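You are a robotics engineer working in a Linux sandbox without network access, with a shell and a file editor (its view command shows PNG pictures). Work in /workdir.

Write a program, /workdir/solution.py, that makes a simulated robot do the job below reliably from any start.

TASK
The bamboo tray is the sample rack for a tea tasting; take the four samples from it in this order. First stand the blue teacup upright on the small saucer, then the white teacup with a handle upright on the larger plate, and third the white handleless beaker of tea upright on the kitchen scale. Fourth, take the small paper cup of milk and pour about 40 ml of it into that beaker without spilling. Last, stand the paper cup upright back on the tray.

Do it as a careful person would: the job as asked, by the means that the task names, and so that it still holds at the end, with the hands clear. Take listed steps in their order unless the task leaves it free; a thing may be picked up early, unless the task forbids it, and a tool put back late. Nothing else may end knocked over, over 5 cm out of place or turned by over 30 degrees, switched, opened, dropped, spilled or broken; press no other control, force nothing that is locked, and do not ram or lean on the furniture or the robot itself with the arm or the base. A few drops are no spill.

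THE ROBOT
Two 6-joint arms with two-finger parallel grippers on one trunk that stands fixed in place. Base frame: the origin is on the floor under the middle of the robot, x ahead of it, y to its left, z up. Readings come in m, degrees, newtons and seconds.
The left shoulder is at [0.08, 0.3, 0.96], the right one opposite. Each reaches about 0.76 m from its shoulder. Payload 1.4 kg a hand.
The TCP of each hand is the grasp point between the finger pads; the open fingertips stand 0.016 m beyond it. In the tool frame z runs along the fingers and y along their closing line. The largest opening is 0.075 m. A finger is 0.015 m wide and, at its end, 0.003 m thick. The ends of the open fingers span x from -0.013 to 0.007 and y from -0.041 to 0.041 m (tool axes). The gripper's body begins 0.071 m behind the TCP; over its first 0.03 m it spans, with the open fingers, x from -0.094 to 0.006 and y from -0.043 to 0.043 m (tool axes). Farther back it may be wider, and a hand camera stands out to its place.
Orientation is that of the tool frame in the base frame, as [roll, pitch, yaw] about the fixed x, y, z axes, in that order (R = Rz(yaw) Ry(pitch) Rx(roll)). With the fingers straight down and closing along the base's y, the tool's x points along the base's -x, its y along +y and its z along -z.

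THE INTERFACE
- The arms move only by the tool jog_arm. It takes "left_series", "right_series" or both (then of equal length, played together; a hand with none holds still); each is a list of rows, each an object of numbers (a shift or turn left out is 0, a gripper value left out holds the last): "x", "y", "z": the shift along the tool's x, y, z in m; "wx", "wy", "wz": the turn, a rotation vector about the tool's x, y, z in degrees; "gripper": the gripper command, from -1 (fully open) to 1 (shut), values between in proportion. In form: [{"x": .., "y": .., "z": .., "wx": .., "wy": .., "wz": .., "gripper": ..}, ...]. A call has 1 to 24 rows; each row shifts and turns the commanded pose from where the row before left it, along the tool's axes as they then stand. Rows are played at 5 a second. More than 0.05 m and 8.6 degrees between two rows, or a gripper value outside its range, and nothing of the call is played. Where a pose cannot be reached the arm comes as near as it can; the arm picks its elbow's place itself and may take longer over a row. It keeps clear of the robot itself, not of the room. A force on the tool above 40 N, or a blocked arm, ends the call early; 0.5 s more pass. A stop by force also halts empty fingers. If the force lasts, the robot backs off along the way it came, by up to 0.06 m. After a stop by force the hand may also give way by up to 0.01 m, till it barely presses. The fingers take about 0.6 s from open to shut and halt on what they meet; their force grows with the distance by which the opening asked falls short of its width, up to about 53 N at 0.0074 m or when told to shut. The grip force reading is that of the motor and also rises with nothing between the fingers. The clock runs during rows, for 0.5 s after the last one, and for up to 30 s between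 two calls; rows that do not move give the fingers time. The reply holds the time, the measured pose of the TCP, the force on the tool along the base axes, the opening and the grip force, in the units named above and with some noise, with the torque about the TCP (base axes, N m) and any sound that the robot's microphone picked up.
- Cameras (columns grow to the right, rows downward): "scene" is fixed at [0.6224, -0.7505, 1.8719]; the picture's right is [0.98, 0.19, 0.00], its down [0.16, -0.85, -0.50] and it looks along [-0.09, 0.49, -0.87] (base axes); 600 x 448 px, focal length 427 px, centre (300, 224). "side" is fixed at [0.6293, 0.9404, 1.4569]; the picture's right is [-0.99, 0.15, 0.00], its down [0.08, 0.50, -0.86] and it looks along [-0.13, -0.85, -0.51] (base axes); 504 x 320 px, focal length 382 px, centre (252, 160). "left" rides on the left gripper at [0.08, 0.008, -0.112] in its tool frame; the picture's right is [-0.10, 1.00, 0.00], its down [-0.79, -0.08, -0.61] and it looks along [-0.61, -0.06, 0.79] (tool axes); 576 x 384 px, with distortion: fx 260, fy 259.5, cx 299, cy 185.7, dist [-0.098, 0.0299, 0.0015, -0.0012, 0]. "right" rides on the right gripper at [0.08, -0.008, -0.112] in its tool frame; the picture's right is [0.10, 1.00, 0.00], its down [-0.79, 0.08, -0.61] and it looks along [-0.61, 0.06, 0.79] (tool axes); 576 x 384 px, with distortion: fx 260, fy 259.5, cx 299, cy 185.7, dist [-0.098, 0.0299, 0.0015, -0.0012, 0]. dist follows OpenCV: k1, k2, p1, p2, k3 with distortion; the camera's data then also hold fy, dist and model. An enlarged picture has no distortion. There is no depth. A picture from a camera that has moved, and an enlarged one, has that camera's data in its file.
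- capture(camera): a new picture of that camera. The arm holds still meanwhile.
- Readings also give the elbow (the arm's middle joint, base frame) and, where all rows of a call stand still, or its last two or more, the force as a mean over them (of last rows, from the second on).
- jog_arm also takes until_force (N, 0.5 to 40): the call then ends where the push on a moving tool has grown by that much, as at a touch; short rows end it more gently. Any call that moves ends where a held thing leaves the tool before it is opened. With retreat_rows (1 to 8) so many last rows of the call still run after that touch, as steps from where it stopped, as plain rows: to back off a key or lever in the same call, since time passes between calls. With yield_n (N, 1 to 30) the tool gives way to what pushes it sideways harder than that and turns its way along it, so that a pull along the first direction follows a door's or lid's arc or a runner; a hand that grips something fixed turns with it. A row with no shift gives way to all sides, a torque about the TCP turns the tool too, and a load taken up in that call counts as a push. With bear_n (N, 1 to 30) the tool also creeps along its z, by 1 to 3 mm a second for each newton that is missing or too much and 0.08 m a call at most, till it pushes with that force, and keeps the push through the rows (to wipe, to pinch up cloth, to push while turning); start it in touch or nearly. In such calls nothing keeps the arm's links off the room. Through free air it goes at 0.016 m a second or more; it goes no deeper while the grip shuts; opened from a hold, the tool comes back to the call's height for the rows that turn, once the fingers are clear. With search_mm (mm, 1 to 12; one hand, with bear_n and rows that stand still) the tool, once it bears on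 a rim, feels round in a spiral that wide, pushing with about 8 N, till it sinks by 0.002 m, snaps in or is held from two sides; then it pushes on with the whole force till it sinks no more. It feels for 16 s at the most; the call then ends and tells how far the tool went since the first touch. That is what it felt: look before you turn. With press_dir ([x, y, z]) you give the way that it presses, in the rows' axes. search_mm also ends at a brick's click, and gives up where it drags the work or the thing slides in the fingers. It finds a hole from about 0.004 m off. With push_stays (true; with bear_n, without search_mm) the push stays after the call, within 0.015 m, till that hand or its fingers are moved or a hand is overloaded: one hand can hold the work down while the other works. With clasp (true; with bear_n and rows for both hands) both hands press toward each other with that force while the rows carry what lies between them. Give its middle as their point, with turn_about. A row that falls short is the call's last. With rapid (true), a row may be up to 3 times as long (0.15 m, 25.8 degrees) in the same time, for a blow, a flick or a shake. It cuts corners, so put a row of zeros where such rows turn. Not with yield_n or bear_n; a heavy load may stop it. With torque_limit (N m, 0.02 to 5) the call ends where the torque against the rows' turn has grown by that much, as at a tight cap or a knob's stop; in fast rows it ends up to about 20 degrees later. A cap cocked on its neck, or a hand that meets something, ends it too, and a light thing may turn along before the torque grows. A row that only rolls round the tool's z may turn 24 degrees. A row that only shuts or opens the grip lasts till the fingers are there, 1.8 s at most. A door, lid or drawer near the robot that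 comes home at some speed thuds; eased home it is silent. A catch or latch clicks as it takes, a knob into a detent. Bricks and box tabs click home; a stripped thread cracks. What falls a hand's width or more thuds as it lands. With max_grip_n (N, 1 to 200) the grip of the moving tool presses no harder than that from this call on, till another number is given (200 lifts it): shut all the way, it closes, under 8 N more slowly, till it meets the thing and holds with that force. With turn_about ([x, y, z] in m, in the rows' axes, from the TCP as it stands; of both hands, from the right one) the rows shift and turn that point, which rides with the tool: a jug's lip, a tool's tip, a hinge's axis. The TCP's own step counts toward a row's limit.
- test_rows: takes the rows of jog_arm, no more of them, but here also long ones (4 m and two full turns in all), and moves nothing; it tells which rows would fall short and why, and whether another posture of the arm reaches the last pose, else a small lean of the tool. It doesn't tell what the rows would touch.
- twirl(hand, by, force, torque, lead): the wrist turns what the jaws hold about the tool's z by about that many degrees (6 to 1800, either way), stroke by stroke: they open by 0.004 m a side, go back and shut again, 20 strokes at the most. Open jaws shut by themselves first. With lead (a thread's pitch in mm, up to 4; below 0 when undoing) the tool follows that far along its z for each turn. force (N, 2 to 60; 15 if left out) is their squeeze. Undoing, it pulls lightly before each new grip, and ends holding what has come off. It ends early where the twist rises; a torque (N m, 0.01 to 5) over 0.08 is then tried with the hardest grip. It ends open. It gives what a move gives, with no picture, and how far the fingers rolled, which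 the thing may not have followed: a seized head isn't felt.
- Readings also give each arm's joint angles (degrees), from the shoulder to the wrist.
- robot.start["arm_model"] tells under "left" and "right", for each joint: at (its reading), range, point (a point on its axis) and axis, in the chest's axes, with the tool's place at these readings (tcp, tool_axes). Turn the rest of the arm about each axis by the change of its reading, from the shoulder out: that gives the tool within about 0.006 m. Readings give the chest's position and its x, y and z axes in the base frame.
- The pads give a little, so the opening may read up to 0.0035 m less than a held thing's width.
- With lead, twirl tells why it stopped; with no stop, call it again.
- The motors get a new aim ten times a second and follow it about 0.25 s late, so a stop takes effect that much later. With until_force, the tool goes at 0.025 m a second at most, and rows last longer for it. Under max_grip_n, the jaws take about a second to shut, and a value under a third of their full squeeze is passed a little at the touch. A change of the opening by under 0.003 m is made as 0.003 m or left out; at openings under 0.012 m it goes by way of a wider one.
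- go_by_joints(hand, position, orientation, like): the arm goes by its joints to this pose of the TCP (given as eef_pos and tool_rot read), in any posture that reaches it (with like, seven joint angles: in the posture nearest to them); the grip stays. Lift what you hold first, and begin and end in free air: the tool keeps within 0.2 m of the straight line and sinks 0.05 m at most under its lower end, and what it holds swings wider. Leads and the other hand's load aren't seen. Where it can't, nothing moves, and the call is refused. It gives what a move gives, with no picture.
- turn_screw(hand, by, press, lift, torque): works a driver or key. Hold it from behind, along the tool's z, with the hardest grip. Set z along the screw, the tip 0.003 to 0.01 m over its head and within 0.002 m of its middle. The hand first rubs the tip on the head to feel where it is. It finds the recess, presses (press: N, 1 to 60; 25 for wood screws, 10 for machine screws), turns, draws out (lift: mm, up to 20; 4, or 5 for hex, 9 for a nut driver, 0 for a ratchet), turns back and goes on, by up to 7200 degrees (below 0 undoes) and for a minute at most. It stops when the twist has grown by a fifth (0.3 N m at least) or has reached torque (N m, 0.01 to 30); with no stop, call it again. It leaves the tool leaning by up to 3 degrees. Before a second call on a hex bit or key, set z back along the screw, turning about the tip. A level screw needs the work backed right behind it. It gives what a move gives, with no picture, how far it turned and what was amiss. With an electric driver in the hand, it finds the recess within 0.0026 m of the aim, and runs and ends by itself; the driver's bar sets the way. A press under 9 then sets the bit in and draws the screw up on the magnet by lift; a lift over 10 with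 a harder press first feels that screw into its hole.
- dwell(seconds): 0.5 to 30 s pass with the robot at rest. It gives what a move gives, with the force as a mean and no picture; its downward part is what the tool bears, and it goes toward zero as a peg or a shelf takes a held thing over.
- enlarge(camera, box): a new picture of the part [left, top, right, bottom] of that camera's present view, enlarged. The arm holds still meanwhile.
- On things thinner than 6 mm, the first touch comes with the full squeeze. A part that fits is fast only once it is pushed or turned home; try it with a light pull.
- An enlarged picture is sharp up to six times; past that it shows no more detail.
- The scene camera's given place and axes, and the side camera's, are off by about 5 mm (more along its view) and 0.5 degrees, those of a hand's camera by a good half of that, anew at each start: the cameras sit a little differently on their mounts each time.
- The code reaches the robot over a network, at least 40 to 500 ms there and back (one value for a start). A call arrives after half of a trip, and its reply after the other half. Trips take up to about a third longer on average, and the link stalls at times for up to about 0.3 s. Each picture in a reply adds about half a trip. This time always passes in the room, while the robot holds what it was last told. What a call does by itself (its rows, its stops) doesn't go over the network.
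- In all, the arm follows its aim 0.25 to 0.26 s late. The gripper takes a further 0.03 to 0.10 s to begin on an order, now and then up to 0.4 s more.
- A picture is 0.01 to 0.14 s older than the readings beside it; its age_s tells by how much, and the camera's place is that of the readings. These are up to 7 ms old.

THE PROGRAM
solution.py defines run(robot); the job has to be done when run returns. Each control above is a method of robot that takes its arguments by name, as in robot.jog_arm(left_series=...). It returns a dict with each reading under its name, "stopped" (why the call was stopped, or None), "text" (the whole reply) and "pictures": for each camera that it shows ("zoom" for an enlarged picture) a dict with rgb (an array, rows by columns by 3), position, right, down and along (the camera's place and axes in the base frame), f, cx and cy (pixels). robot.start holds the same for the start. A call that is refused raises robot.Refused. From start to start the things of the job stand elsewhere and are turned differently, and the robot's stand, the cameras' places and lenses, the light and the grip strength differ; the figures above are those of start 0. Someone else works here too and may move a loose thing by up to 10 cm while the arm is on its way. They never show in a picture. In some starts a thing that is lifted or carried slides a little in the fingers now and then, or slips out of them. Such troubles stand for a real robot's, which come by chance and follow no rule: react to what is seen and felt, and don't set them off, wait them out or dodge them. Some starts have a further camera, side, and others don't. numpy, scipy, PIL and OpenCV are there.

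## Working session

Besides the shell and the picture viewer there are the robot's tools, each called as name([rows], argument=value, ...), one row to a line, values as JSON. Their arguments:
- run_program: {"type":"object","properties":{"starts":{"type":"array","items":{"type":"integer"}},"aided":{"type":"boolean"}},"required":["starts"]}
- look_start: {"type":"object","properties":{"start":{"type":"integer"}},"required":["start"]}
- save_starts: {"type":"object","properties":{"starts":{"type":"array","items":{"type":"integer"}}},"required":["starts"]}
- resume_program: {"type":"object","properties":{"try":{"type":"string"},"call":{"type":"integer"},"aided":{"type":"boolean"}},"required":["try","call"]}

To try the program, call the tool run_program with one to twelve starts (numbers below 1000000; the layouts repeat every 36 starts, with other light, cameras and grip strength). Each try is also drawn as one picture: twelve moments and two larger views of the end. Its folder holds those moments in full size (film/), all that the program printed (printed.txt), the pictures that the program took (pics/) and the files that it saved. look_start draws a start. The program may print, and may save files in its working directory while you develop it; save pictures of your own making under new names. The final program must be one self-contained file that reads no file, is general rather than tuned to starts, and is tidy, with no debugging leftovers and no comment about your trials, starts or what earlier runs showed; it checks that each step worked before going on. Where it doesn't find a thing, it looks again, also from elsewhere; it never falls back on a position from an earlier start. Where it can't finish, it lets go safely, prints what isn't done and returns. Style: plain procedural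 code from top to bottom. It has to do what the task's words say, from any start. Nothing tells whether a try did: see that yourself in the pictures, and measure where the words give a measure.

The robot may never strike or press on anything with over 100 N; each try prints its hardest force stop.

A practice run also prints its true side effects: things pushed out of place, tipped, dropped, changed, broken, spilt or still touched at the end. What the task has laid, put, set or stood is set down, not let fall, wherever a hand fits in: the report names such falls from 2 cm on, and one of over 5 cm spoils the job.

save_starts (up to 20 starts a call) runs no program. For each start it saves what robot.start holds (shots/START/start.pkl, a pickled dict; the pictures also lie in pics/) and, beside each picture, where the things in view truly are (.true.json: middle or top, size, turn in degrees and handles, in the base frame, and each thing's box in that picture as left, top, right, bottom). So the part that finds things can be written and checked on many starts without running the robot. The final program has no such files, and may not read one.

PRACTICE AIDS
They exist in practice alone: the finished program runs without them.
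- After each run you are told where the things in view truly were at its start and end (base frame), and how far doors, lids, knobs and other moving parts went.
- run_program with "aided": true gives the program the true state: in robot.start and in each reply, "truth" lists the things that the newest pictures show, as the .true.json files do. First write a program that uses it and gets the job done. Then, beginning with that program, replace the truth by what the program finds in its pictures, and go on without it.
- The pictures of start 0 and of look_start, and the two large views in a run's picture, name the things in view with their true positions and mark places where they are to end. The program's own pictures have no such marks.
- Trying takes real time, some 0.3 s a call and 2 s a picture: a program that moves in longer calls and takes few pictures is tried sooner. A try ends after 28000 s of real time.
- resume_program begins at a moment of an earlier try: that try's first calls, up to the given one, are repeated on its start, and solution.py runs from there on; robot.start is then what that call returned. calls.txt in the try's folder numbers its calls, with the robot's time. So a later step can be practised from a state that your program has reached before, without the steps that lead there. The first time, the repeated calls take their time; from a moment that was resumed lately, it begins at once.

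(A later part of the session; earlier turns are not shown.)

```bash
cd /workdir && ls && cat build.sh && cat p1_base.py && cat p2_vision.py
```

```text
build.sh
core.py
cstat.py
dbg.py
ed.py
exp.py
lib.py
mont.py
ocr0.py
ocr1.py
ocr2.py
old
ov.py
p1_base.py
p2_vision.py
p2b_display.py
p3_plan.py
p4_arm.py
p5_job.py
pics
reach.py
runs
s1.py
shots
solution.py
start0
t1.py
tdet.py
tplan.py
tr.py
v
vis.py
vis2.py
cd /workdir; cat p1_base.py p2_vision.py p2b_display.py p3_plan.py p4_arm.py p5_job.py "$@" > solution.py; python3 -m pyflakes solution.py 2>/dev/null; python3 -c "import solution"
"""Serve a tea tasting: three cups go from the tray to their places, then 40 ml of milk into the beaker.

Every cup is carried by a pinch of its rim. A fixed camera finds the things, the hand's camera guides the
fingers, and the scale's display meters the milk. Lengths are in metres, and a pose is a 4 x 4 matrix.
"""
import cv2
import numpy as np
from scipy.ndimage import map_coordinates
from scipy.spatial.transform import Rotation

UP = np.array([0.0, 0.0, 1.0])
COUNTER = .91

# Round things as (radius, height) from foot to rim; flat things as half length, half width, corner radius, height.
TEACUP = [(.022, 0), (.022, .006), (.0255, .009), (.0325, .015), (.037, .022), (.040, .030), (.0415, .039),
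          (.0425, .050), (.043, .061)]
PROFILE = {
    'blue teacup': TEACUP,
    'white teacup': TEACUP,
    'beaker': [(.040, 0), (.0435, .003), (.045, .009), (.0457, .040), (.0465, .0775)],
    'paper cup': [(.0266, 0), (.0374, .094), (.0392, .0965)],
    'saucer': [(.061, .0155)],
    'plate': [(.0992, .0195)],
}
SLAB = {'scale': (.085, .110, .020, .018), 'tray': (.181, .159, .030, .016)}
CUPS = ('blue teacup', 'beaker', 'white teacup', 'paper cup')
THINGS = CUPS + ('plate', 'saucer', 'tray', 'scale')
HANDLE = np.array([[.052, 0, .052], [.062, 0, .049], [.066, 0, .040], [.061, 0, .030], [.050, 0, .024]])

# For what a cup may stand on: the height of its seat, and how far from the middle a cup may stand.
SEAT = {'saucer': (.004, .012), 'plate': (.006, .035), 'scale': (.018, .040), 'tray': (.006, .100)}


# ---------------------------------------------------------------- geometry

def unit(v):
    return v / np.linalg.norm(v, axis=-1, keepdims=True)


def spin(vectors):
    vectors = np.asarray(vectors, float)
    return Rotation.from_rotvec(vectors.reshape(-1, 3)).as_matrix().reshape(vectors.shape + (3,))


def spin_about(axis, degrees):
    return spin(np.radians(degrees)[..., None] * np.eye(3)['xyz'.index(axis)])


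def turn_of(R):
    return Rotation.from_matrix(R).as_rotvec()


def frame(position=(0, 0, 0), R=np.eye(3)):
    position = np.asarray(position, float)
    T = np.zeros(np.broadcast_shapes(position.shape[:-1], R.shape[:-2]) + (4, 4))
    T[..., :3, :3], T[..., :3, 3], T[..., 3, 3] = R, position, 1
    return T


def origin(T):
    return T[..., :3, 3]


def axes(T):
    return T[..., :3, :3]


def shifted(T, shift):
    return frame(origin(T) + shift, axes(T))


def apply(T, points):
    return points @ np.swapaxes(axes(T), -1, -2) + origin(T)[..., None, :]


def heading_of(v):
    return np.degrees(np.arctan2(v[..., 1], v[..., 0]))


def tilt_of(T):
    return np.degrees(np.arccos(np.clip(T[2, 2], -1, 1)))


def apart(A, B):
    return np.linalg.norm((origin(A) - origin(B))[..., :2], axis=-1)


def tool_axes(heading, pitch):
    """The tool pointing along a heading and so many degrees below level, with its fingers side by side."""
    return spin_about('z', heading) @ spin_about('y', pitch + 90)


def grid(*values):
    return [v.ravel() for v in np.meshgrid(*values, indexing='ij')]


def circle(count):
    angles = np.arange(count) * 2 * np.pi / count
    return np.column_stack([np.cos(angles), np.sin(angles), 0 * angles])


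# ---------------------------------------------------------------- pictures

DISPLAY = np.array([[-.031, -.074, .018], [.031, -.074, .018], [.031, -.098, .018], [-.031, -.098, .018]])
RANDOM = np.random.default_rng(0)


def project(pic, points):
    seen = (points - pic['position']) @ np.column_stack([pic['right'], pic['down'], pic['along']])
    x, y = np.moveaxis(seen[..., :2] / np.maximum(seen[..., 2:], .01), -1, 0)
    if 'dist' in pic:
        k1, k2, p1, p2 = pic['dist'][:4]
        r = np.minimum(x * x + y * y, 4)
        g = 1 + k1 * r + k2 * r * r
        x, y = x * g + 2 * p1 * x * y + p2 * (r + 2 * x * x), y * g + p1 * (r + 2 * y * y) + 2 * p2 * x * y
    return np.stack([pic['cx'] - .5 + pic['f'] * x, pic['cy'] - .5 + pic.get('fy', pic['f']) * y], -1)


def rays(pic, pixels):
    K = np.array([[pic['f'], 0, pic['cx'] - .5], [0, pic.get('fy', pic['f']), pic['cy'] - .5], [0, 0, 1]])
    x = cv2.undistortPoints(np.array(pixels, float).reshape(-1, 1, 2), K,
                            np.array(pic.get('dist', np.zeros(5)), float)).reshape(-1, 2)
    return unit(pic['along'] + x[:, :1] * pic['right'] + x[:, 1:] * pic['down'])


def sample(image, pixels):
    return map_coordinates(image, [pixels[..., 1], pixels[..., 0]], order=1, mode='nearest')


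def prepared(pic):
    """Add a picture's brightness and hues, with its whitest part taken as white, and a mask of what is in view."""
    rgb = cv2.GaussianBlur(pic['rgb'].astype(np.float32), (0, 0), .7) + 12
    pale = rgb[::2, ::2].min(2)
    white = rgb[::2, ::2][pale >= np.percentile(pale, 97)].mean(0)
    r, g, b = np.moveaxis(rgb / white, -1, 0)
    clear = np.zeros(r.shape, bool)
    clear[3:-3, 3:-3] = True
    return dict(pic, features=np.dstack([.7 * np.log((r + g + b) / 3), np.log(r / b), 1.5 * np.log(r / g)]), clear=clear)


def masked(pic, bodies):
    """The picture without what these convex bodies hide."""
    hidden = np.zeros(pic['clear'].shape, np.uint8)
    for body in bodies:
        if ((body - pic['position']) @ pic['along']).min() > .01:
            cv2.fillConvexPoly(hidden, cv2.convexHull(project(pic, body).round().astype(np.int32)), 1)
    return dict(pic, clear=pic['clear'] & (cv2.dilate(hidden, np.ones((7, 7), np.uint8)) == 0))


def cup_points(name):
    """Points all over a cup, in its own frame."""
    radii, heights = np.transpose(PROFILE[name])
    rings = [circle(12) * np.interp(h, heights, radii) + h * UP for h in np.linspace(0, heights[-1], 5)]
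    return np.vstack(rings + [HANDLE] * ('teacup' in name))


def cells(pic, pixels):
    h, w = pic['clear'].shape
    return (pixels[..., 1] + .5).clip(0, h - 1).astype(int), (pixels[..., 0] + .5).clip(0, w - 1).astype(int)


def colour_map(pic, name):
    """How well each pixel's colour suits a thing, from 0 to 1."""
    light, warm, red = np.moveaxis(pic['features'] / [.7, 1, 1.5], -1, 0)
    grey = np.interp(warm, [-.45, -.25, .24, .38], [0, 1, 1, 0])
    if name == 'blue teacup':
        suits = np.interp(warm, [-.45, -.2], [1, 0])
    elif name == 'tray':
        suits = np.interp(warm, [.1, .22], [0, 1]) * np.interp(red, [.14, .21], [1, 0])
    elif name == 'scale':
        suits = grey * np.interp(light, [-1.1, -.6], [1, .5])
    else:
        suits = grey * np.interp(light, [-1.2, -.8], [0, 1])
    return np.where(pic['clear'], suits, .4)


def edge_map(pic, blur):
    """The products of each pixel's gradients: xx, xy and yy."""
    smooth = cv2.GaussianBlur(pic['features'], (0, 0), blur)
    gx, gy = (cv2.Sobel(smooth, -1, *d, scale=blur * .4) for d in ((1, 0), (0, 1)))
    return [cv2.transform(product, np.ones((1, 3))) for product in (gx * gx, gx * gy, gy * gy)]


def slab_outline(name):
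    a, b, r, h = SLAB[name]
    points, tangents = [], []
    for normal in circle(4):
        tangent, half = np.cross(UP, normal), np.array([a, b, 0])
        points += [normal * half + t * tangent * (half - r) + (h - .002) * UP for t in np.linspace(-.95, .95, 10)]
        tangents += [tangent] * 10
    if name == 'scale':
        for p, q, count in zip(DISPLAY, np.roll(DISPLAY, -1, 0), (4, 2, 4, 2)):
            points += [p + (q - p) * (i + .5) / count for i in range(count)]
            tangents += [unit(q - p)] * count
    return np.array(points), np.array(tangents)


def outline(name, eye):
    """Points and tangents of the edges that a thing shows to an eye, in the thing's own frame."""
    if name in SLAB:
        return slab_outline(name)
    profile = np.array(PROFILE[name])
    facing, distance = np.arctan2(eye[1], eye[0]), np.hypot(eye[0], eye[1])
    r, h = profile[-1]
    near, low = np.linspace(-1.2, 1.2, 14), np.linspace(-1, 1, 9)
    if name not in CUPS:
        rings = [(r, h, np.linspace(0, 2 * np.pi, 48, endpoint=False))]
    else:
        steep = np.arctan2(eye[2] - profile[:, 1], distance * np.cos(low)[:, None] - profile[:, 0])
        rings = [(*profile[steep.argmax(1)].T, low)]
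        rings.append((r - .0025 * np.clip(5 * (eye[2] - h) / distance, 0, 1), h, near))
        if eye[2] > h:
            rings.append((r, h, np.linspace(1.45, 2 * np.pi - 1.45, 24)))
    points, tangents = [], []
    for r, h, angles in rings:
        c, s = np.cos(facing + angles), np.sin(facing + angles)
        points.append(np.column_stack([r * c, r * s, h + 0 * c]))
        tangents.append(np.column_stack([-s, c, 0 * c]))
    for (r0, h0), (r1, h1) in zip(profile, profile[1:]):
        slope = (r1 - r0) / (h1 - h0)
        graze = (r0 + slope * (eye[2] - h0)) / distance
        if h1 < .01 or h1 - h0 < .004 or abs(graze) > .9:
            continue
        count = max(1, int((h1 - h0) / .005))
        t = (np.arange(count)[:, None] + .5) / count
        for angle in facing + np.array([-1, 1]) * np.arccos(graze):
            out = np.array([np.cos(angle), np.sin(angle), 0])
            points.append((r0 + t * (r1 - r0)) * out + (h0 + t * (h1 - h0)) * UP)
            tangents.append(np.tile(slope * out + UP, (count, 1)))
    return np.vstack(points), np.vstack(tangents)


def surface(name, eye):
    """Points where a thing shows its own colour to an eye, and points round a flat thing where it doesn't."""
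    if name in SLAB:
        a, b, _, h = SLAB[name]
        square = circle(12) / np.abs(circle(12)).max(1, keepdims=True)
        return square * [a - .028, b - .04, 0] + h / 2 * UP, square * [a + .025, b + .025, 0]
    radii, heights = np.transpose(PROFILE[name])
    if name not in CUPS:
        return circle(12) * .75 * radii[-1] + .7 * heights[-1] * UP, circle(12) * (radii[-1] + .025)
    angles, parts = grid(heading_of(eye) + np.linspace(-45, 45, 4), [.45, .6, .75])
    out = spin_about('z', angles)[:, :, 0]
    return out * np.interp(parts * heights[-1], heights, radii)[:, None] + parts[:, None] * heights[-1] * UP, None


def eye_of(pic, T):
    return (pic['position'] - origin(T)) @ axes(T)


def drawn(pic, T, points, tangents):
    """An outline's pixels and its normals in a picture."""
    pixels = project(pic, apply(T, points))
    step = project(pic, apply(T, points + 1e-4 * tangents)) - pixels + 1e-9
    return pixels, unit(step[..., ::-1] * [1, -1])


def edge_strength(pic, edges, pixels, normals):
    """How clearly an edge with these normals runs through these pixels, from 0 to 1."""
    at, (c, s) = cells(pic, pixels), np.moveaxis(normals, -1, 0)
    xx, xy, yy = (product[at] for product in edges)
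    across = c * c * xx + 2 * c * s * xy + s * s * yy
    edge = np.maximum(np.sqrt(np.abs(across)) - np.sqrt(np.abs(xx + yy - across)), 0)
    return np.where(pic['clear'][at], edge / (edge + .12), .3)


def match(pic, name, poses, colours, edges):
    """How well the picture shows a thing at each of these poses, by its colour and its outline."""
    eyes = np.einsum('ni,nij->nj', pic['position'] - origin(poses), axes(poses))
    eye = np.median([np.hypot(eyes[:, 0], eyes[:, 1]), 0 * eyes[:, 1], eyes[:, 2]], axis=1)
    if name not in SLAB:
        poses = poses @ frame(R=spin_about('z', heading_of(eyes)))
    inside, outside = surface(name, eye)
    score = .5 * colours[cells(pic, project(pic, apply(poses, inside)))].mean(-1)
    likely = score >= .6 * score.max()
    if outside is not None:
        score[likely] -= .3 * colours[cells(pic, project(pic, apply(poses[likely], outside)))].mean(-1)
    score[likely] += edge_strength(pic, edges, *drawn(pic, poses[likely], *outline(name, eye))).mean(-1)
    return score


def nudged(T, pivot, steps):
    """Poses that differ from T by these shifts and turns, which are given in the frame pivot."""
    return pivot @ frame(steps[:, :3], spin(steps[:, 3:])) @ np.linalg.inv(pivot) @ T


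def search(pic, name, T, pivot, spread):
    """The pose near T that the picture shows best, by ever narrower sampling, and its score."""
    colours, tries = colour_map(pic, name), RANDOM.normal(size=(2400, 6))
    size = np.max(spread[:3]) * pic['f'] / np.linalg.norm(origin(T) - pic['position'])
    for part in (.4, .2, .1, .05):
        poses = nudged(T, pivot, tries * spread)
        score = match(pic, name, poses, colours, edge_map(pic, np.clip(size * part / 2, 1.2, 5)))
        score -= .005 * (tries ** 2 * (spread > 0)).sum(1)
        tries = np.repeat(tries[np.argsort(-score)[:30]], 30, axis=0) + part * RANDOM.normal(size=(900, 6))
    return poses[score.argmax()], score.max()


def refine(pic, name, T0, pivot, spread):
    """Fit the outline to the edges; gives the pose, the part of the edges that agree and the part in view."""
    T, v = T0, np.zeros(6)
    for reach in (5, 4, 3, 3):
        points, tangents = outline(name, eye_of(pic, T))
        pixels, normals = drawn(pic, T, points, tangents)
        s = np.arange(-reach - 1, reach + 1.1, .5)
        across = pixels[:, None] + s[:, None] * normals[:, None]
        strip = np.dstack([sample(pic['features'][..., i], across) for i in range(3)])
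        rise = np.linalg.norm(strip[:, 4:] - strip[:, :-4], axis=2)
        i = (rise / (rise + .3) * np.exp(-.6 * (s[2:-2] / reach) ** 2))[:, 1:-1].argmax(1) + 1
        a, b, c = (rise[np.arange(len(i)), i + k] for k in (-1, 0, 1))
        offset = s[i + 2] + .5 * np.clip((a - c) / (2 * np.minimum(a - 2 * b + c, -1e-6)), -1, 1)
        edges, seen = pixels + offset[:, None] * normals, pic['clear'][cells(pic, pixels)]
        weight = seen * np.clip((b - .02) / .08, 0, 1)
        for _ in range(4):
            poses = nudged(T0, pivot, (v + 1e-3 * np.eye(7, 6, -1)) * spread)
            errors = ((project(pic, apply(poses, points)) - edges) * normals).sum(-1)
            T, error, J = poses[0], errors[0], (errors[1:] - errors[0]) / 1e-3
            w = weight / (1 + (error / (.25 * reach)) ** 2) / 2
            v = v - np.linalg.solve((J * w) @ J.T + np.eye(6), J @ (w * error) + v)
    agreeing = (np.abs(error) < 1.3) & (weight > .3)
    return T, agreeing.sum() / max(seen.sum(), 1), seen.mean()


def lies_on(things, goal, position, margin=0):
    local = (position - origin(things[goal])) @ axes(things[goal])
    if goal in SLAB:
        return np.all(np.abs(local[:2]) < np.array(SLAB[goal][:2]) - margin)
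    return np.hypot(*local[:2]) < PROFILE[goal][-1][0] - margin


def standing(pic, things, name, T):
    """Slide a pose along the line of sight until the thing stands on whatever lies under it."""
    top = (SLAB.get(name) or PROFILE[name][-1])[-1]
    sight = origin(T) + top * UP - pic['position']
    for goal, (seat, _) in SEAT.items():
        seated = shifted(T, sight * (COUNTER + seat - T[2, 3]) / sight[2])
        if name in CUPS and goal in things and lies_on(things, goal, origin(seated)):
            return seated
    return shifted(T, sight * (COUNTER - T[2, 3]) / sight[2])


def locate(pic, things, name, T):
    """The score and the pose of a standing thing near T; the score is 0 if the picture doesn't show it there."""
    spread = np.array([.008, .008, .001, 0, 0, .06 * (name in SLAB)])
    T, score = search(pic, name, T, T, spread)
    T, agreement, seen = refine(pic, name, T, T, spread + [0, 0, .008, 0, 0, 0])
    sure = agreement > .6 and seen > .35 and score > .45 + (.2 if name == 'tray' else .4) * seen
    return (score + agreement / 2) * sure, standing(pic, things, name, T)


def find(pic, known, name, last):
    """Search the counter for a thing, clear of the known ones and not far from where it last was, if it has been."""
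    step, turns = (.016, 20) if name in SLAB else (.005, 1)
    x, y, turn = grid(np.arange(.33, .9, step), np.arange(-.65, .7, step), np.arange(turns) * 180 / turns)
    poses = frame(np.column_stack([x, y, 0 * x + COUNTER + .006 * (name in CUPS)]), spin_about('z', turn))
    if last is not None:
        poses = poses[apart(poses, last) < .15]
    for other, T in known.items():
        if (other in CUPS) == (name in CUPS):
            poses = poses[apart(poses, T) > (.06 if name in CUPS else .13)]
    score = match(pic, name, poses, colour_map(pic, name), edge_map(pic, np.clip(step * pic['f'] / 2.5, 1.2, 3)))
    fits = []
    for _ in range(3):
        best = poses[score.argmax()]
        score[apart(poses, best) < .03] = 0
        for turn in {'scale': (0, 180), 'tray': (0, 90)}.get(name, (0,)):
            fits.append(locate(pic, known, name, best @ frame(R=spin_about('z', turn))))
    return max(fits, key=lambda fit: fit[0])


def cup_bodies(things):
    return [apply(T, cup_points(name)[:60]) for name, T in things.items() if name in CUPS]


def without(things, *names):
    return {name: T for name, T in things.items() if name not in names}


def turned_to_handle(pic, things, name):
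    """A teacup's pose with its x axis towards the handle."""
    T, pic = things[name], masked(pic, cup_bodies(without(things, name)))
    turned = T @ frame(R=spin_about('z', np.arange(0, 360, 3)))
    pixels, normals = drawn(pic, turned, HANDLE, np.gradient(HANDLE, axis=0))
    half = .0045 * pic['f'] / np.linalg.norm(origin(T) - pic['position'])
    edges, at = edge_map(pic, max(.8, half / 4)), cells(pic, pixels)
    sides = np.minimum(*(edge_strength(pic, edges, pixels + side * half * normals, normals) for side in (-1, 1)))
    score = colour_map(pic, name)[at] * (sides + .15) - .18
    behind = turned[:, :2, 0] @ (pic['position'] - origin(T))[:2] < 0
    hidden = ~masked(pic, cup_bodies({name: T}))['clear'][at] & behind[:, None]
    return turned[np.where(hidden, 0, score).sum(1).argmax()]


def recognise(pic, things, names):
    """Update these things from a picture, each where it last stood or else elsewhere; gives those not seen."""
    lost = []
    for name in names:
        view = pic if name in CUPS else masked(pic, cup_bodies(things))
        score, T = locate(view, things, name, things[name]) if name in things else (0, None)
        if score:
            things[name] = T
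        else:
            lost.append(name)
    for name in list(lost):
        known = without(things, *lost)
        score, T = find(masked(pic, cup_bodies(known)), known, name, things.get(name))
        if score:
            things[name] = T
            lost.remove(name)
    for name in set(names) - set(lost):
        things[name] = standing(pic, things, name, things[name])
    return lost
```

```bash
cd /workdir && cat p3_plan.py p4_arm.py
```

```text
# ---------------------------------------------------------------- planning

# The hand as spheres (x, y, z, radius) in the tool's frame: fingers, body and wrist, the camera on its rod.
FINGER = np.array([[.002, .022, .010, .007], [-.002, .024, -.005, .011], [-.008, .026, -.025, .016],
                   [-.012, .028, -.050, .020], [-.045, .028, -.055, .020], [-.075, .025, -.075, .025],
                   [-.015, .025, -.085, .025]])
HAND = np.vstack([FINGER, FINGER * [1, -1, 1, 1],
                  [[-.044, 0, -.100, .045], [-.044, 0, -.166, .040], [-.044, 0, -.240, .040],
                   [.020, 0, -.124, .008], [.050, 0, -.124, .008], [.087, 0, -.124, .019]]])
# For each cup: how far the fingertips may reach into it, and how far its weight pulls the arm down.
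DIP = {'blue teacup': .022, 'white teacup': .022, 'beaker': .028, 'paper cup': .027}
SAG = {'blue teacup': .030, 'white teacup': .030, 'beaker': .036, 'paper cup': .014}
CARRY_HEIGHT = COUNTER + .035
POURING_REACH = .6


def outward(arm, points):
    return unit((points - arm['base']) * [1, 1, 0])


def radius_of(arm, points):
    return np.linalg.norm((points - arm['base'])[..., :2], axis=-1)


def nominal_trim(name):
    """What has to be added to a command to bear a cup: a shift and a turn, along the arm, to its left and up."""
    return SAG.get(name, 0) * np.array([[.15, 0, 1], [0, -2.6, 0]])


def aim(arm, tools, trim):
    """The commands that bring the soft arm to these poses; the trim swings with the arm and grows with its reach."""
    swing = spin_about('z', heading_of(origin(tools) - arm['base']))
    shift = swing @ trim[0] * (radius_of(arm, origin(tools))[..., None] / .6) ** 2
    return frame(origin(tools) - arm['shift'] + shift, spin(swing @ trim[1]) @ axes(tools) @ arm['lean'].T)


def joint_room(arm, tools):
    """How far the arm is from its nearest limit at these poses; a degree counts as a millimetre."""
    wrist = origin(tools) + axes(tools) @ [-.044, 0, -.1663]
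    out = outward(arm, wrist)
    along, left = tools[..., :3, 2], np.cross(UP, out)
    sideways = (along * left).sum(-1)
    hand = np.arctan2(along[..., 2], (along * out).sum(-1))
    u = radius_of(arm, wrist) - .02 - .074 * np.cos(hand)
    v = wrist[..., 2] - arm['base'][2] - .074 * np.sin(hand)
    span = np.hypot(u, v)
    upper = np.arctan2(v, u) + np.arccos(np.clip((.264 ** 2 + span ** 2 - .2523 ** 2) / (.528 * span), -1, 1))
    fore = np.arctan2(v - .264 * np.sin(upper), u - .264 * np.cos(upper))
    roll = np.arccos(np.clip((tools[..., :3, 0] * unit(np.cross(left, along))).sum(-1), -1, 1))
    angles = np.degrees([np.pi / 2 - upper, upper - fore + .24, fore - hand - .24, np.arcsin(sideways), roll])
    limits = np.reshape([80, 170, 85, 85, 115], (5,) + (1,) * span.ndim)
    return np.minimum(.513 - span, (limits - np.abs(angles)).min(0) / 1000)


def solids(name):
    """A thing as upright rounded boxes: x, y, half length, half width, rounding and height in its own frame."""
    if name == 'tray':
        a, b, _, h = SLAB[name]
        rims = [(s * (a - .008), 0, 0, b - .008, .008, h) for s in (-1, 1)]
        rims += [(0, s * (b - .008), a - .008, 0, .008, h) for s in (-1, 1)]
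        return rims + [(0, 0, a, b, 0, SEAT[name][0])]
    if name == 'scale':
        a, b, _, h = SLAB[name]
        return [(0, 0, a, b, 0, h + .003)]
    return [(0, 0, 0, 0, *PROFILE[name][-1])] + [(.055, 0, 0, 0, .014, .057)] * ('teacup' in name)


def clearance(things, centres, radii):
    """The least gap between spheres and the things or the counter."""
    gap = np.maximum(centres[..., 2] - COUNTER, .31 - centres[..., 0])
    for name, T in things.items():
        local = np.moveaxis((centres - origin(T)) @ axes(T), -1, 0)
        for x, y, a, b, r, h in solids(name):
            beside = np.hypot(np.maximum(np.abs(local[0] - x) - a, 0), np.maximum(np.abs(local[1] - y) - b, 0)) - r
            gap = np.minimum(gap, np.hypot(np.maximum(beside, 0), np.maximum(local[2] - h, 0)))
    return (gap - radii).min(-1)


def loaded_hand(arm):
    """The spheres of the hand and of the cup that it holds."""
    if not arm['load']:
        return HAND
    return np.vstack([HAND, np.pad(apply(arm['hold'], cup_points(arm['load'])), ((0, 0), (0, 1)))])


def risk(arm, things, tools, load=None, spheres=HAND):
    """0 for poses well within reach and clear of everything, growing towards the limits, infinite past them."""
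    room = joint_room(arm, aim(arm, tools, arm['trim'] if load == arm['load'] else nominal_trim(load)))
    gap = clearance(things, apply(tools, spheres[:, :3]), spheres[:, 3])
    cost = np.maximum(1 - room / .025, 0) ** 2 + 3 * np.maximum(1 - gap / .025, 0) ** 2
    return np.where((room > 0) & (gap > .002), cost, np.inf)


def pinch(name, side, pitch):
    """The tool's pose on a cup's left (1) or right (-1) rim, in a frame at the cup's foot with x ahead."""
    (r, h), t = PROFILE[name][-1], np.radians(pitch)
    depth = min(.65 * r * np.tan(t) - .007 / np.cos(t), DIP[name] - .016 * np.sin(t) - .007 * np.cos(t))
    return frame([0, side * (r - .003), h - depth], tool_axes(0, pitch))


def pinch_of(hold):
    """The same for a cup that hangs in the fingers."""
    tool = np.linalg.inv(hold)
    return frame(R=spin_about('z', -heading_of(tool[:3, 2]))) @ tool


def over_rim(tools):
    return shifted(tools, .045 * UP - .02 * unit(tools[..., :3, 2] * [1, 1, 0]))


def plan_pick(arm, things, name, hand):
    """The cost and the tool's pose of the best heading for this pinch."""
    cup, others = things[name], without(things, name)
    turn = np.arange(-45, 46, 5.)
    tools = frame(origin(cup), spin_about('z', heading_of(origin(cup) - arm['base']) + turn)) @ hand
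    cost = risk(arm, others, tools) + risk(arm, things, over_rim(tools)) / 2 + (turn / 40) ** 2
    cost += risk(arm, others, shifted(tools, .032 * UP), name)
    if 'teacup' in name:
        handle = apply(cup, HANDLE[:3])
        gap = np.linalg.norm(apply(tools, HAND[:, :3])[:, :, None] - handle, axis=-1) - HAND[:, 3, None]
        cost += 10 * np.maximum(1 - gap.min((1, 2)) / .035, 0) ** 2
    return cost.min(), tools[cost.argmin()]


def seat_of(things, goal):
    """Where a cup's foot belongs on a goal; on the scale that is the middle of the part beyond the display."""
    return origin(things[goal]) + axes(things[goal]) @ [0, .022 * (goal == 'scale'), SEAT[goal][0]]


def plan_put(arm, things, name, hand, seat, leeway):
    """The cost and the tool's pose of the best way to stand the cup on a seat, or up to leeway short of it."""
    others = without(things, name)
    turn, short, lean = grid(np.arange(-48, 49, 8.), np.linspace(0, leeway, 4), [-3., 0., 3.])
    R = spin_about('z', heading_of(seat - arm['base']) + turn) @ spin_about('y', lean)
    feet = seat - short[:, None] * outward(arm, seat)
    tools = frame(feet, R) @ hand
    raised = shifted(tools, max(CARRY_HEIGHT - seat[2], .022) * UP)
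    cost = risk(arm, others, tools) + risk(arm, others, raised, name)
    cost += risk(arm, others, over_rim(tools)) / 2
    cost += (turn / 50) ** 2 + .7 * (short / leeway) ** 2 + (lean / 4) ** 2
    if name == 'beaker':
        cost += 60 * np.maximum(radius_of(arm, feet) - POURING_REACH, 0)
    return cost.min(), tools[cost.argmin()]


def pouring(beaker, hand, heading, tilt):
    """The tool's pose with the paper cup tipped away from the fingers; its lip comes over the beaker as it tips."""
    (r, h), (beaker_r, beaker_h) = PROFILE['paper cup'][-1], PROFILE['beaker'][-1]
    side, wall = np.sign(hand[1, 3]), np.radians(np.minimum(tilt, 80) + 6.5)
    height = np.interp(tilt, [55, 75], [.042, .028])
    beside = np.maximum(.014, beaker_r - (height * np.sin(wall) - .018) / np.cos(wall))
    lip = frame(np.stack([0 * beside, side * beside, beaker_h + height], -1), spin_about('x', side * tilt))
    return frame(origin(beaker), spin_about('z', heading)) @ lip @ shifted(hand, [0, side * r, -h])


def plan_pour(arm, things, hand):
    """The cost and the heading of the best way to pour."""
    turn = np.arange(-48, 49, 6.)
    headings = heading_of(origin(things['beaker']) - arm['base']) + turn
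    tools = pouring(things['beaker'], hand, headings[:, None], np.arange(0, 91, 15.))
    cost = 6 * risk(arm, without(things, 'paper cup'), tools, 'paper cup').max(1) + (turn / 50) ** 2
    return cost.min(), headings[cost.argmin()]


def plan_lookouts(arm, things):
    """A few poses, the best first, from which the hand's camera sees the scale's display beside the held cup."""
    display = apply(things['scale'], DISPLAY).mean(0)
    turn, rise, aside, above = grid(np.arange(-100, 101, 10.), [0, .03, .06, .09], [.25, .55], [.17, .32])
    tools = frame((CARRY_HEIGHT + rise)[:, None] * UP, spin_about('z', turn)) @ pinch_of(arm['hold'])
    eyes = origin(tools) + axes(tools) @ HAND[-1, :3]
    sights = np.column_stack([-above, -np.sign(arm['hold'][1, 3]) * aside, 1 + 0 * above])
    sights = unit(np.einsum('nij,nj->ni', axes(tools), sights))
    distance = (display[2] - eyes[:, 2]) / np.minimum(sights[:, 2], -.05)
    tools = shifted(tools, (display - distance[:, None] * sights - eyes) * [1, 1, 0])
    lines = display - np.linspace(.02, .2, 19)[:, None] * sights[:, None]
    cost = risk(arm, things, tools, arm['load'], loaded_hand(arm)) + 8 * rise - distance / sights[:, 2]
    cost += 10 * np.maximum(1 - clearance({'beaker': things['beaker']}, lines, 0) / .025, 0) ** 2
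    lookouts = []
    while len(lookouts) < 3 and np.isfinite(cost.min()):
        lookouts.append(tools[cost.argmin()])
        cost[apart(tools, lookouts[-1]) < .06] = np.inf
    return lookouts


def plan_pinch(arm, things, name, goal, pour):
    """The cost and the tool's pose of the best pinch that also serves for what follows."""
    plans = []
    for side, pitch in zip(*grid([1, -1], np.arange(20, 47, 2))):
        hand = pinch(name, side, pitch)
        cost, tool = plan_pick(arm, things, name, hand)
        if np.isfinite(cost):
            cost += plan_put(arm, things, name, hand, seat_of(things, goal), .7 * SEAT[goal][1])[0]
            cost += plan_pour(arm, things, hand)[0] if pour else 0
        plans.append((cost + ((46 - pitch) / 16) ** 2 + .3 * (side != (-1 if pour else 1)), tool))
    return min(plans, key=lambda plan: plan[0])


def glide(arm, A, B, parts):
    """Poses at these parts of the way from A to B, swinging about the arm's base."""
    swing = heading_of(origin(B) - arm['base']) - heading_of(origin(A) - arm['base'])
    swung = frame(arm['base'], spin_about('z', np.append(parts, -1) * swing)) @ frame(-arm['base'])
    B = swung[-1] @ B
    parts = np.reshape(parts, (-1, 1))
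    R = axes(A) @ spin(parts * turn_of(axes(A).T @ axes(B)))
    return swung[:-1] @ frame(origin(A) + parts * (origin(B) - origin(A)), R)


def plan_route(arm, things, A, B):
    """Poses to pass on the way from A to B: up, in, round, out and down, low and close to the robot if it can be."""
    ends = np.array([A, B])
    radii, out, heights = radius_of(arm, origin(ends)), outward(arm, origin(ends)), origin(ends)[:, 2]
    swings = [radii.max(), radii.mean()] + [r for r in radii.min() - np.array([0, .05, .1, .2]) if r > .26]
    best, spheres = (np.inf, None), loaded_hand(arm)
    for radius, rise, slope in zip(*grid(swings, [0, .008, .018, .03, .05, .075, .1], [0, .5, 1])):
        raised = shifted(ends, (heights.max() + rise - heights)[:, None] * UP)
        drawn_in = shifted(raised, (radius - radii)[:, None] * out)
        ramps = shifted(ends, (origin(raised) - origin(ends)) * slope)
        poses = [A, ramps[0], drawn_in[0], drawn_in[1], ramps[1], B]
        path = np.concatenate([glide(arm, P, Q, np.linspace(.1, 1, 10)) for P, Q in zip(poses, poses[1:])])
        steps = np.linalg.norm(np.diff(origin(path), axis=0, prepend=[origin(A)]), axis=1)
        moving = steps > 1e-5
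        cost = steps.sum() + rise * (30 if arm['load'] else 0) + 4 * max(radius - radii.min(), 0)
        if cost < best[0]:
            cost += 6 * (risk(arm, things, path[moving], arm['load'], spheres) * steps[moving]).sum()
        if cost < best[0]:
            best = cost, poses[1:]
    return best[1]


# ---------------------------------------------------------------- moving

def read_pose(arm):
    reading, side = arm['reading'], arm['side']
    return frame(reading[side + '_eef_pos'],
                 Rotation.from_euler('xyz', reading[side + '_tool_rot'], degrees=True).as_matrix())


def pose(arm):
    """Where the hand truly is: its reading, put right by what its camera has seen."""
    T = read_pose(arm)
    return frame(origin(T) + arm['shift'], axes(T) @ arm['lean'])


def width(arm):
    return arm['reading'][arm['side'] + '_width']


def new_arm(robot, side):
    arm = {'side': side, 'base': np.array([.06, .3 if side == 'left' else -.3, .96]), 'reading': robot.start,
           'shift': np.array([.002, 0, -.010]), 'lean': spin_about('y', 3.), 'mount': np.zeros(3),
           'trim': nominal_trim(None), 'load': None, 'hold': None}
    arm['command'] = read_pose(arm)
    return arm


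def retrim(arm, shift, turn=(0, 0, 0)):
    here = origin(read_pose(arm))
    swing = spin_about('z', heading_of(here - arm['base']))
    arm['trim'] = arm['trim'] + np.array([shift / (radius_of(arm, here) / .6) ** 2, turn]) @ swing


def play(robot, arm, commands):
    """Run the arm through these commanded poses; anything that ends the move early is raised."""
    rows = []
    for step in np.linalg.inv([arm['command'], *commands[:-1]]) @ commands:
        values = np.append(origin(step), np.degrees(turn_of(axes(step))))
        rows.append(dict(zip(('x', 'y', 'z', 'wx', 'wy', 'wz'), values.tolist())))
    reply = arm['reading'] = robot.jog_arm(**{arm['side'] + '_series': rows})
    arm['command'] = commands[-1]
    if reply['stopped'] or 'out of reach' in reply['text']:
        arm['command'] = aim(arm, pose(arm), arm['trim'] * (arm['load'] is not None and width(arm) > .002))
        raise RuntimeError(f"the {arm['side']} arm stopped short: {reply['stopped'] or 'out of reach'}")


def move(robot, arm, T, speed=.06, within=None):
    """Glide to a pose; with within, trim the command until the hand rests that close to it."""
    for tries in range(6):
        A, B = arm['command'], aim(arm, T, arm['trim'])
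        turn = np.degrees(np.linalg.norm(turn_of(axes(A).T @ axes(B))))
        count = min(int(max(5 * np.linalg.norm(origin(B) - origin(A)) / speed, turn / min(60 * speed, 4.5))) + 1, 24)
        play(robot, arm, glide(arm, A, B, (1 - np.cos(np.pi * np.arange(1, count + 1) / count)) / 2))
        miss = origin(T) - origin(pose(arm))
        if not within or np.linalg.norm(miss) < within or tries == 5:
            return
        if np.linalg.norm(miss) > .05:
            raise RuntimeError(f"the {arm['side']} arm is held back")
        retrim(arm, .9 * miss, .5 * turn_of(axes(T) @ axes(pose(arm)).T))


def travel(robot, arm, things, T, within=None):
    """Go to a pose by a way that is clear of the things."""
    load, last = arm['load'], pose(arm)
    route = plan_route(arm, things, last, T)
    if route is None:
        raise RuntimeError(f"the {arm['side']} arm has no clear way")
    for via in route[:-1]:
        if min(np.abs(via - last).max(), np.abs(via - T).max()) > .003:
            move(robot, arm, via, .08 if load else .15)
            last = via
    move(robot, arm, T, .07 if load else .1, within)


def grip(robot, arm, opening, force=200):
    rows = [{'gripper': 1 - 2 * opening / .075}, {}, {}]
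    arm['reading'] = robot.jog_arm(**{arm['side'] + '_series': rows}, max_grip_n=force)


def drawn_in(arm, heading, height, pitch):
    return frame(arm['base'] + spin_about('z', heading) @ [.27, 0, height], tool_axes(heading, pitch))


def park(robot, arm, things):
    """Draw the hand in and swing it aside, out of the cameras' view of the counter."""
    arm['trim'] = nominal_trim(None)
    travel(robot, arm, things, drawn_in(arm, 30 * np.sign(arm['base'][1]), .14, 35))


# ---------------------------------------------------------------- looking

def arm_bodies(arm):
    """An arm and what it holds, as convex clouds of points."""
    tool, ball = pose(arm), np.vstack([circle(8), UP, -UP])
    centres = apply(tool, HAND[:, :3])
    bodies = [centre + 1.2 * radius * ball for centre, radius in zip(centres, HAND[:, 3])]
    chain = np.array([arm['base'], arm['reading'][arm['side'] + '_elbow'], *centres[[16, 14]]])
    bodies += [np.vstack([a + .05 * ball, b + .05 * ball]) for a, b in zip(chain, chain[1:])]
    return bodies + (cup_bodies({arm['load']: tool @ arm['hold']}) if arm['load'] else [])


def finger_bodies(arm):
    finger = np.array([[.007, 0, .016], [.007, .003, .016], [-.008, 0, .016], [-.06, 0, -.05], [.007, 0, -.07],
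                       [.007, .026, -.07], [.007, .014, -.022]]) + [0, width(arm) / 2, 0]
    return [apply(pose(arm), finger * [1, side, 1]) for side in (-1, 1)]


def as_true(arm, pic):
    """A hand camera's picture with the place and the axes that the camera truly has."""
    read, true = read_pose(arm), pose(arm)
    turned = {axis: axes(true) @ axes(read).T @ pic[axis] for axis in ('right', 'down', 'along')}
    return dict(pic, **turned, position=origin(true) + axes(true) @ (eye_of(pic, read) + arm['mount']))


def hand_picture(robot, arm):
    pic = as_true(arm, robot.capture(camera=arm['side'])['pictures'][arm['side']])
    return masked(prepared(pic), finger_bodies(arm))


def fixed_cameras(robot):
    return [camera for camera in ('scene', 'side') if camera in robot.start['pictures']]


def fixed_picture(robot, arms, camera):
    pic = prepared(robot.capture(camera=camera)['pictures'][camera])
    return masked(pic, [body for arm in arms for body in arm_bodies(arm)])


def enlarged(robot, pic, camera, point, size):
    """A new picture of what lies within size of a point in a camera's view."""
    h, w = pic['rgb'].shape[:2]
    half = np.array([w / h, 1]) * np.clip(size * pic['f'] / np.linalg.norm(point - pic['position']), h / 12, h / 2)
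    middle = np.clip(project(pic, point), half, [w, h] - half)
    return robot.enlarge(camera=camera, box=[*(middle - half).tolist(), *(middle + half).tolist()])['pictures']['zoom']


def calibrate_mount(robot, arm):
    """Find where the hand's camera sits, from the open fingertips seen against the wall."""
    pic, tool = hand_picture(robot, arm), pose(arm)
    tips = np.array([[.007, -.039, .016], [.007, .039, .016]])
    found = []
    for x, y in project(pic, apply(tool, tips)).round().astype(int):
        window = pic['rgb'][y - 16:y + 24, x - 18:x + 18].max(2).astype(np.float32)
        window = cv2.GaussianBlur(cv2.resize(window, None, fx=4, fy=4, interpolation=cv2.INTER_CUBIC), (0, 0), 2)
        dark = window < .4 * np.percentile(window, 5) + .6 * np.percentile(window, 60)
        labels = cv2.connectedComponents(dark.astype(np.uint8))[1]
        rows, columns = np.nonzero(labels == np.bincount(labels[-1], dark[-1]).argmax())
        found.append([x - 18.375 + columns[rows < rows.min() + 8].mean() / 4, y - 16.5 + rows.min() / 4])
    across = [np.eye(3) - np.outer(ray, ray) for ray in rays(pic, found) @ axes(tool)]
    error = np.linalg.solve(sum(across), across[0] @ tips[0] + across[1] @ tips[1]) - eye_of(pic, tool)
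    if np.linalg.norm(error) < .012:
        arm['mount'] = arm['mount'] + error


def wake(robot, arm):
    """Raise a hand from where it starts, calibrate its camera and park it."""
    move(robot, arm, shifted(pose(arm), max(.99 - pose(arm)[2, 3], 0) * UP), .12)
    grip(robot, arm, .075)
    move(robot, arm, drawn_in(arm, 0, .2, 18), .12)
    calibrate_mount(robot, arm)
    grip(robot, arm, .04)
    park(robot, arm, {})


def survey(robot, arms, things, needed):
    """Update all things from the scene camera; look from elsewhere for the needed ones, and give those not found."""
    held = [arm['load'] for arm in arms]
    lost = [name for name in THINGS if name not in held]
    for camera in ['scene'] + fixed_cameras(robot):
        lost = [name for name in recognise(fixed_picture(robot, arms, camera), things, lost) if name in needed]
        if not lost:
            return lost
    for arm, heading in [(arm, heading) for heading in (-10, 25) for arm in arms if not arm['load']]:
        move(robot, arm, drawn_in(arm, heading * np.sign(arm['base'][1]), .22, 55), .12)
        lost = recognise(hand_picture(robot, arm), things, lost)
        park(robot, arm, things)
        if not lost:
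            break
    return lost


def stays(robot, arms, things, name):
    """Check with the fixed cameras that a thing is still in its place: True, False, or None if it is hidden."""
    before = things[name]
    for camera in fixed_cameras(robot):
        pic = fixed_picture(robot, arms, camera)
        pic = pic if name in CUPS else masked(pic, cup_bodies(things))
        score, T = locate(pic, things, name, before)
        if score:
            return apart(T, before) < (.012 if camera == 'scene' else .028)
        if pic['clear'][cells(pic, drawn(pic, before, *outline(name, eye_of(pic, before)))[0])].mean() > .6:
            return False
    return None


def sight(pic, name, T, pivot, slack, tilts):
    """The pose of a thing near T in a hand camera's picture, or None if it isn't there."""
    turns = np.radians([*tilts, 0])
    T = search(pic, name, T, pivot, np.array([slack, slack, slack, *turns]))[0]
    T, agreement, seen = refine(pic, name, T, pivot, np.array([.005, .005, .005, *turns / 2]))
    return T if agreement > .55 and seen > (.55 if name in CUPS else .3) else None


def align(robot, arm, things, name, slack, tilt=.5):
    """Put the arm's idea of its own pose right by how its camera sees a standing thing."""
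    pic, tool = hand_picture(robot, arm), pose(arm)
    if arm['load']:
        pic = masked(pic, cup_bodies({arm['load']: tool @ arm['hold']}))
    T = sight(pic, name, things[name], shifted(things[name], .03 * UP), slack, (tilt, tilt))
    if T is None:
        return False
    level = spin(np.cross(T[:3, 2], UP))
    arm['lean'] = arm['lean'] @ axes(tool).T @ level @ axes(tool)
    arm['shift'] = arm['shift'] + origin(things[name]) - origin(tool) - level @ (origin(T) - origin(tool))
    return True


def check_hold(robot, arm):
    """See how the cup hangs in the fingers now; it swings aside more readily than fore and aft."""
    if width(arm) < .002:
        raise RuntimeError(f"the {arm['load']} is not in the fingers")
    tool = pose(arm)
    pivot = tool @ frame(R=axes(pinch_of(arm['hold'])).T)
    T = sight(hand_picture(robot, arm), arm['load'], tool @ arm['hold'], pivot, .003, (4, 1.5))
    if T is not None:
        arm['hold'] = np.linalg.inv(tool) @ T
    return T is not None
```

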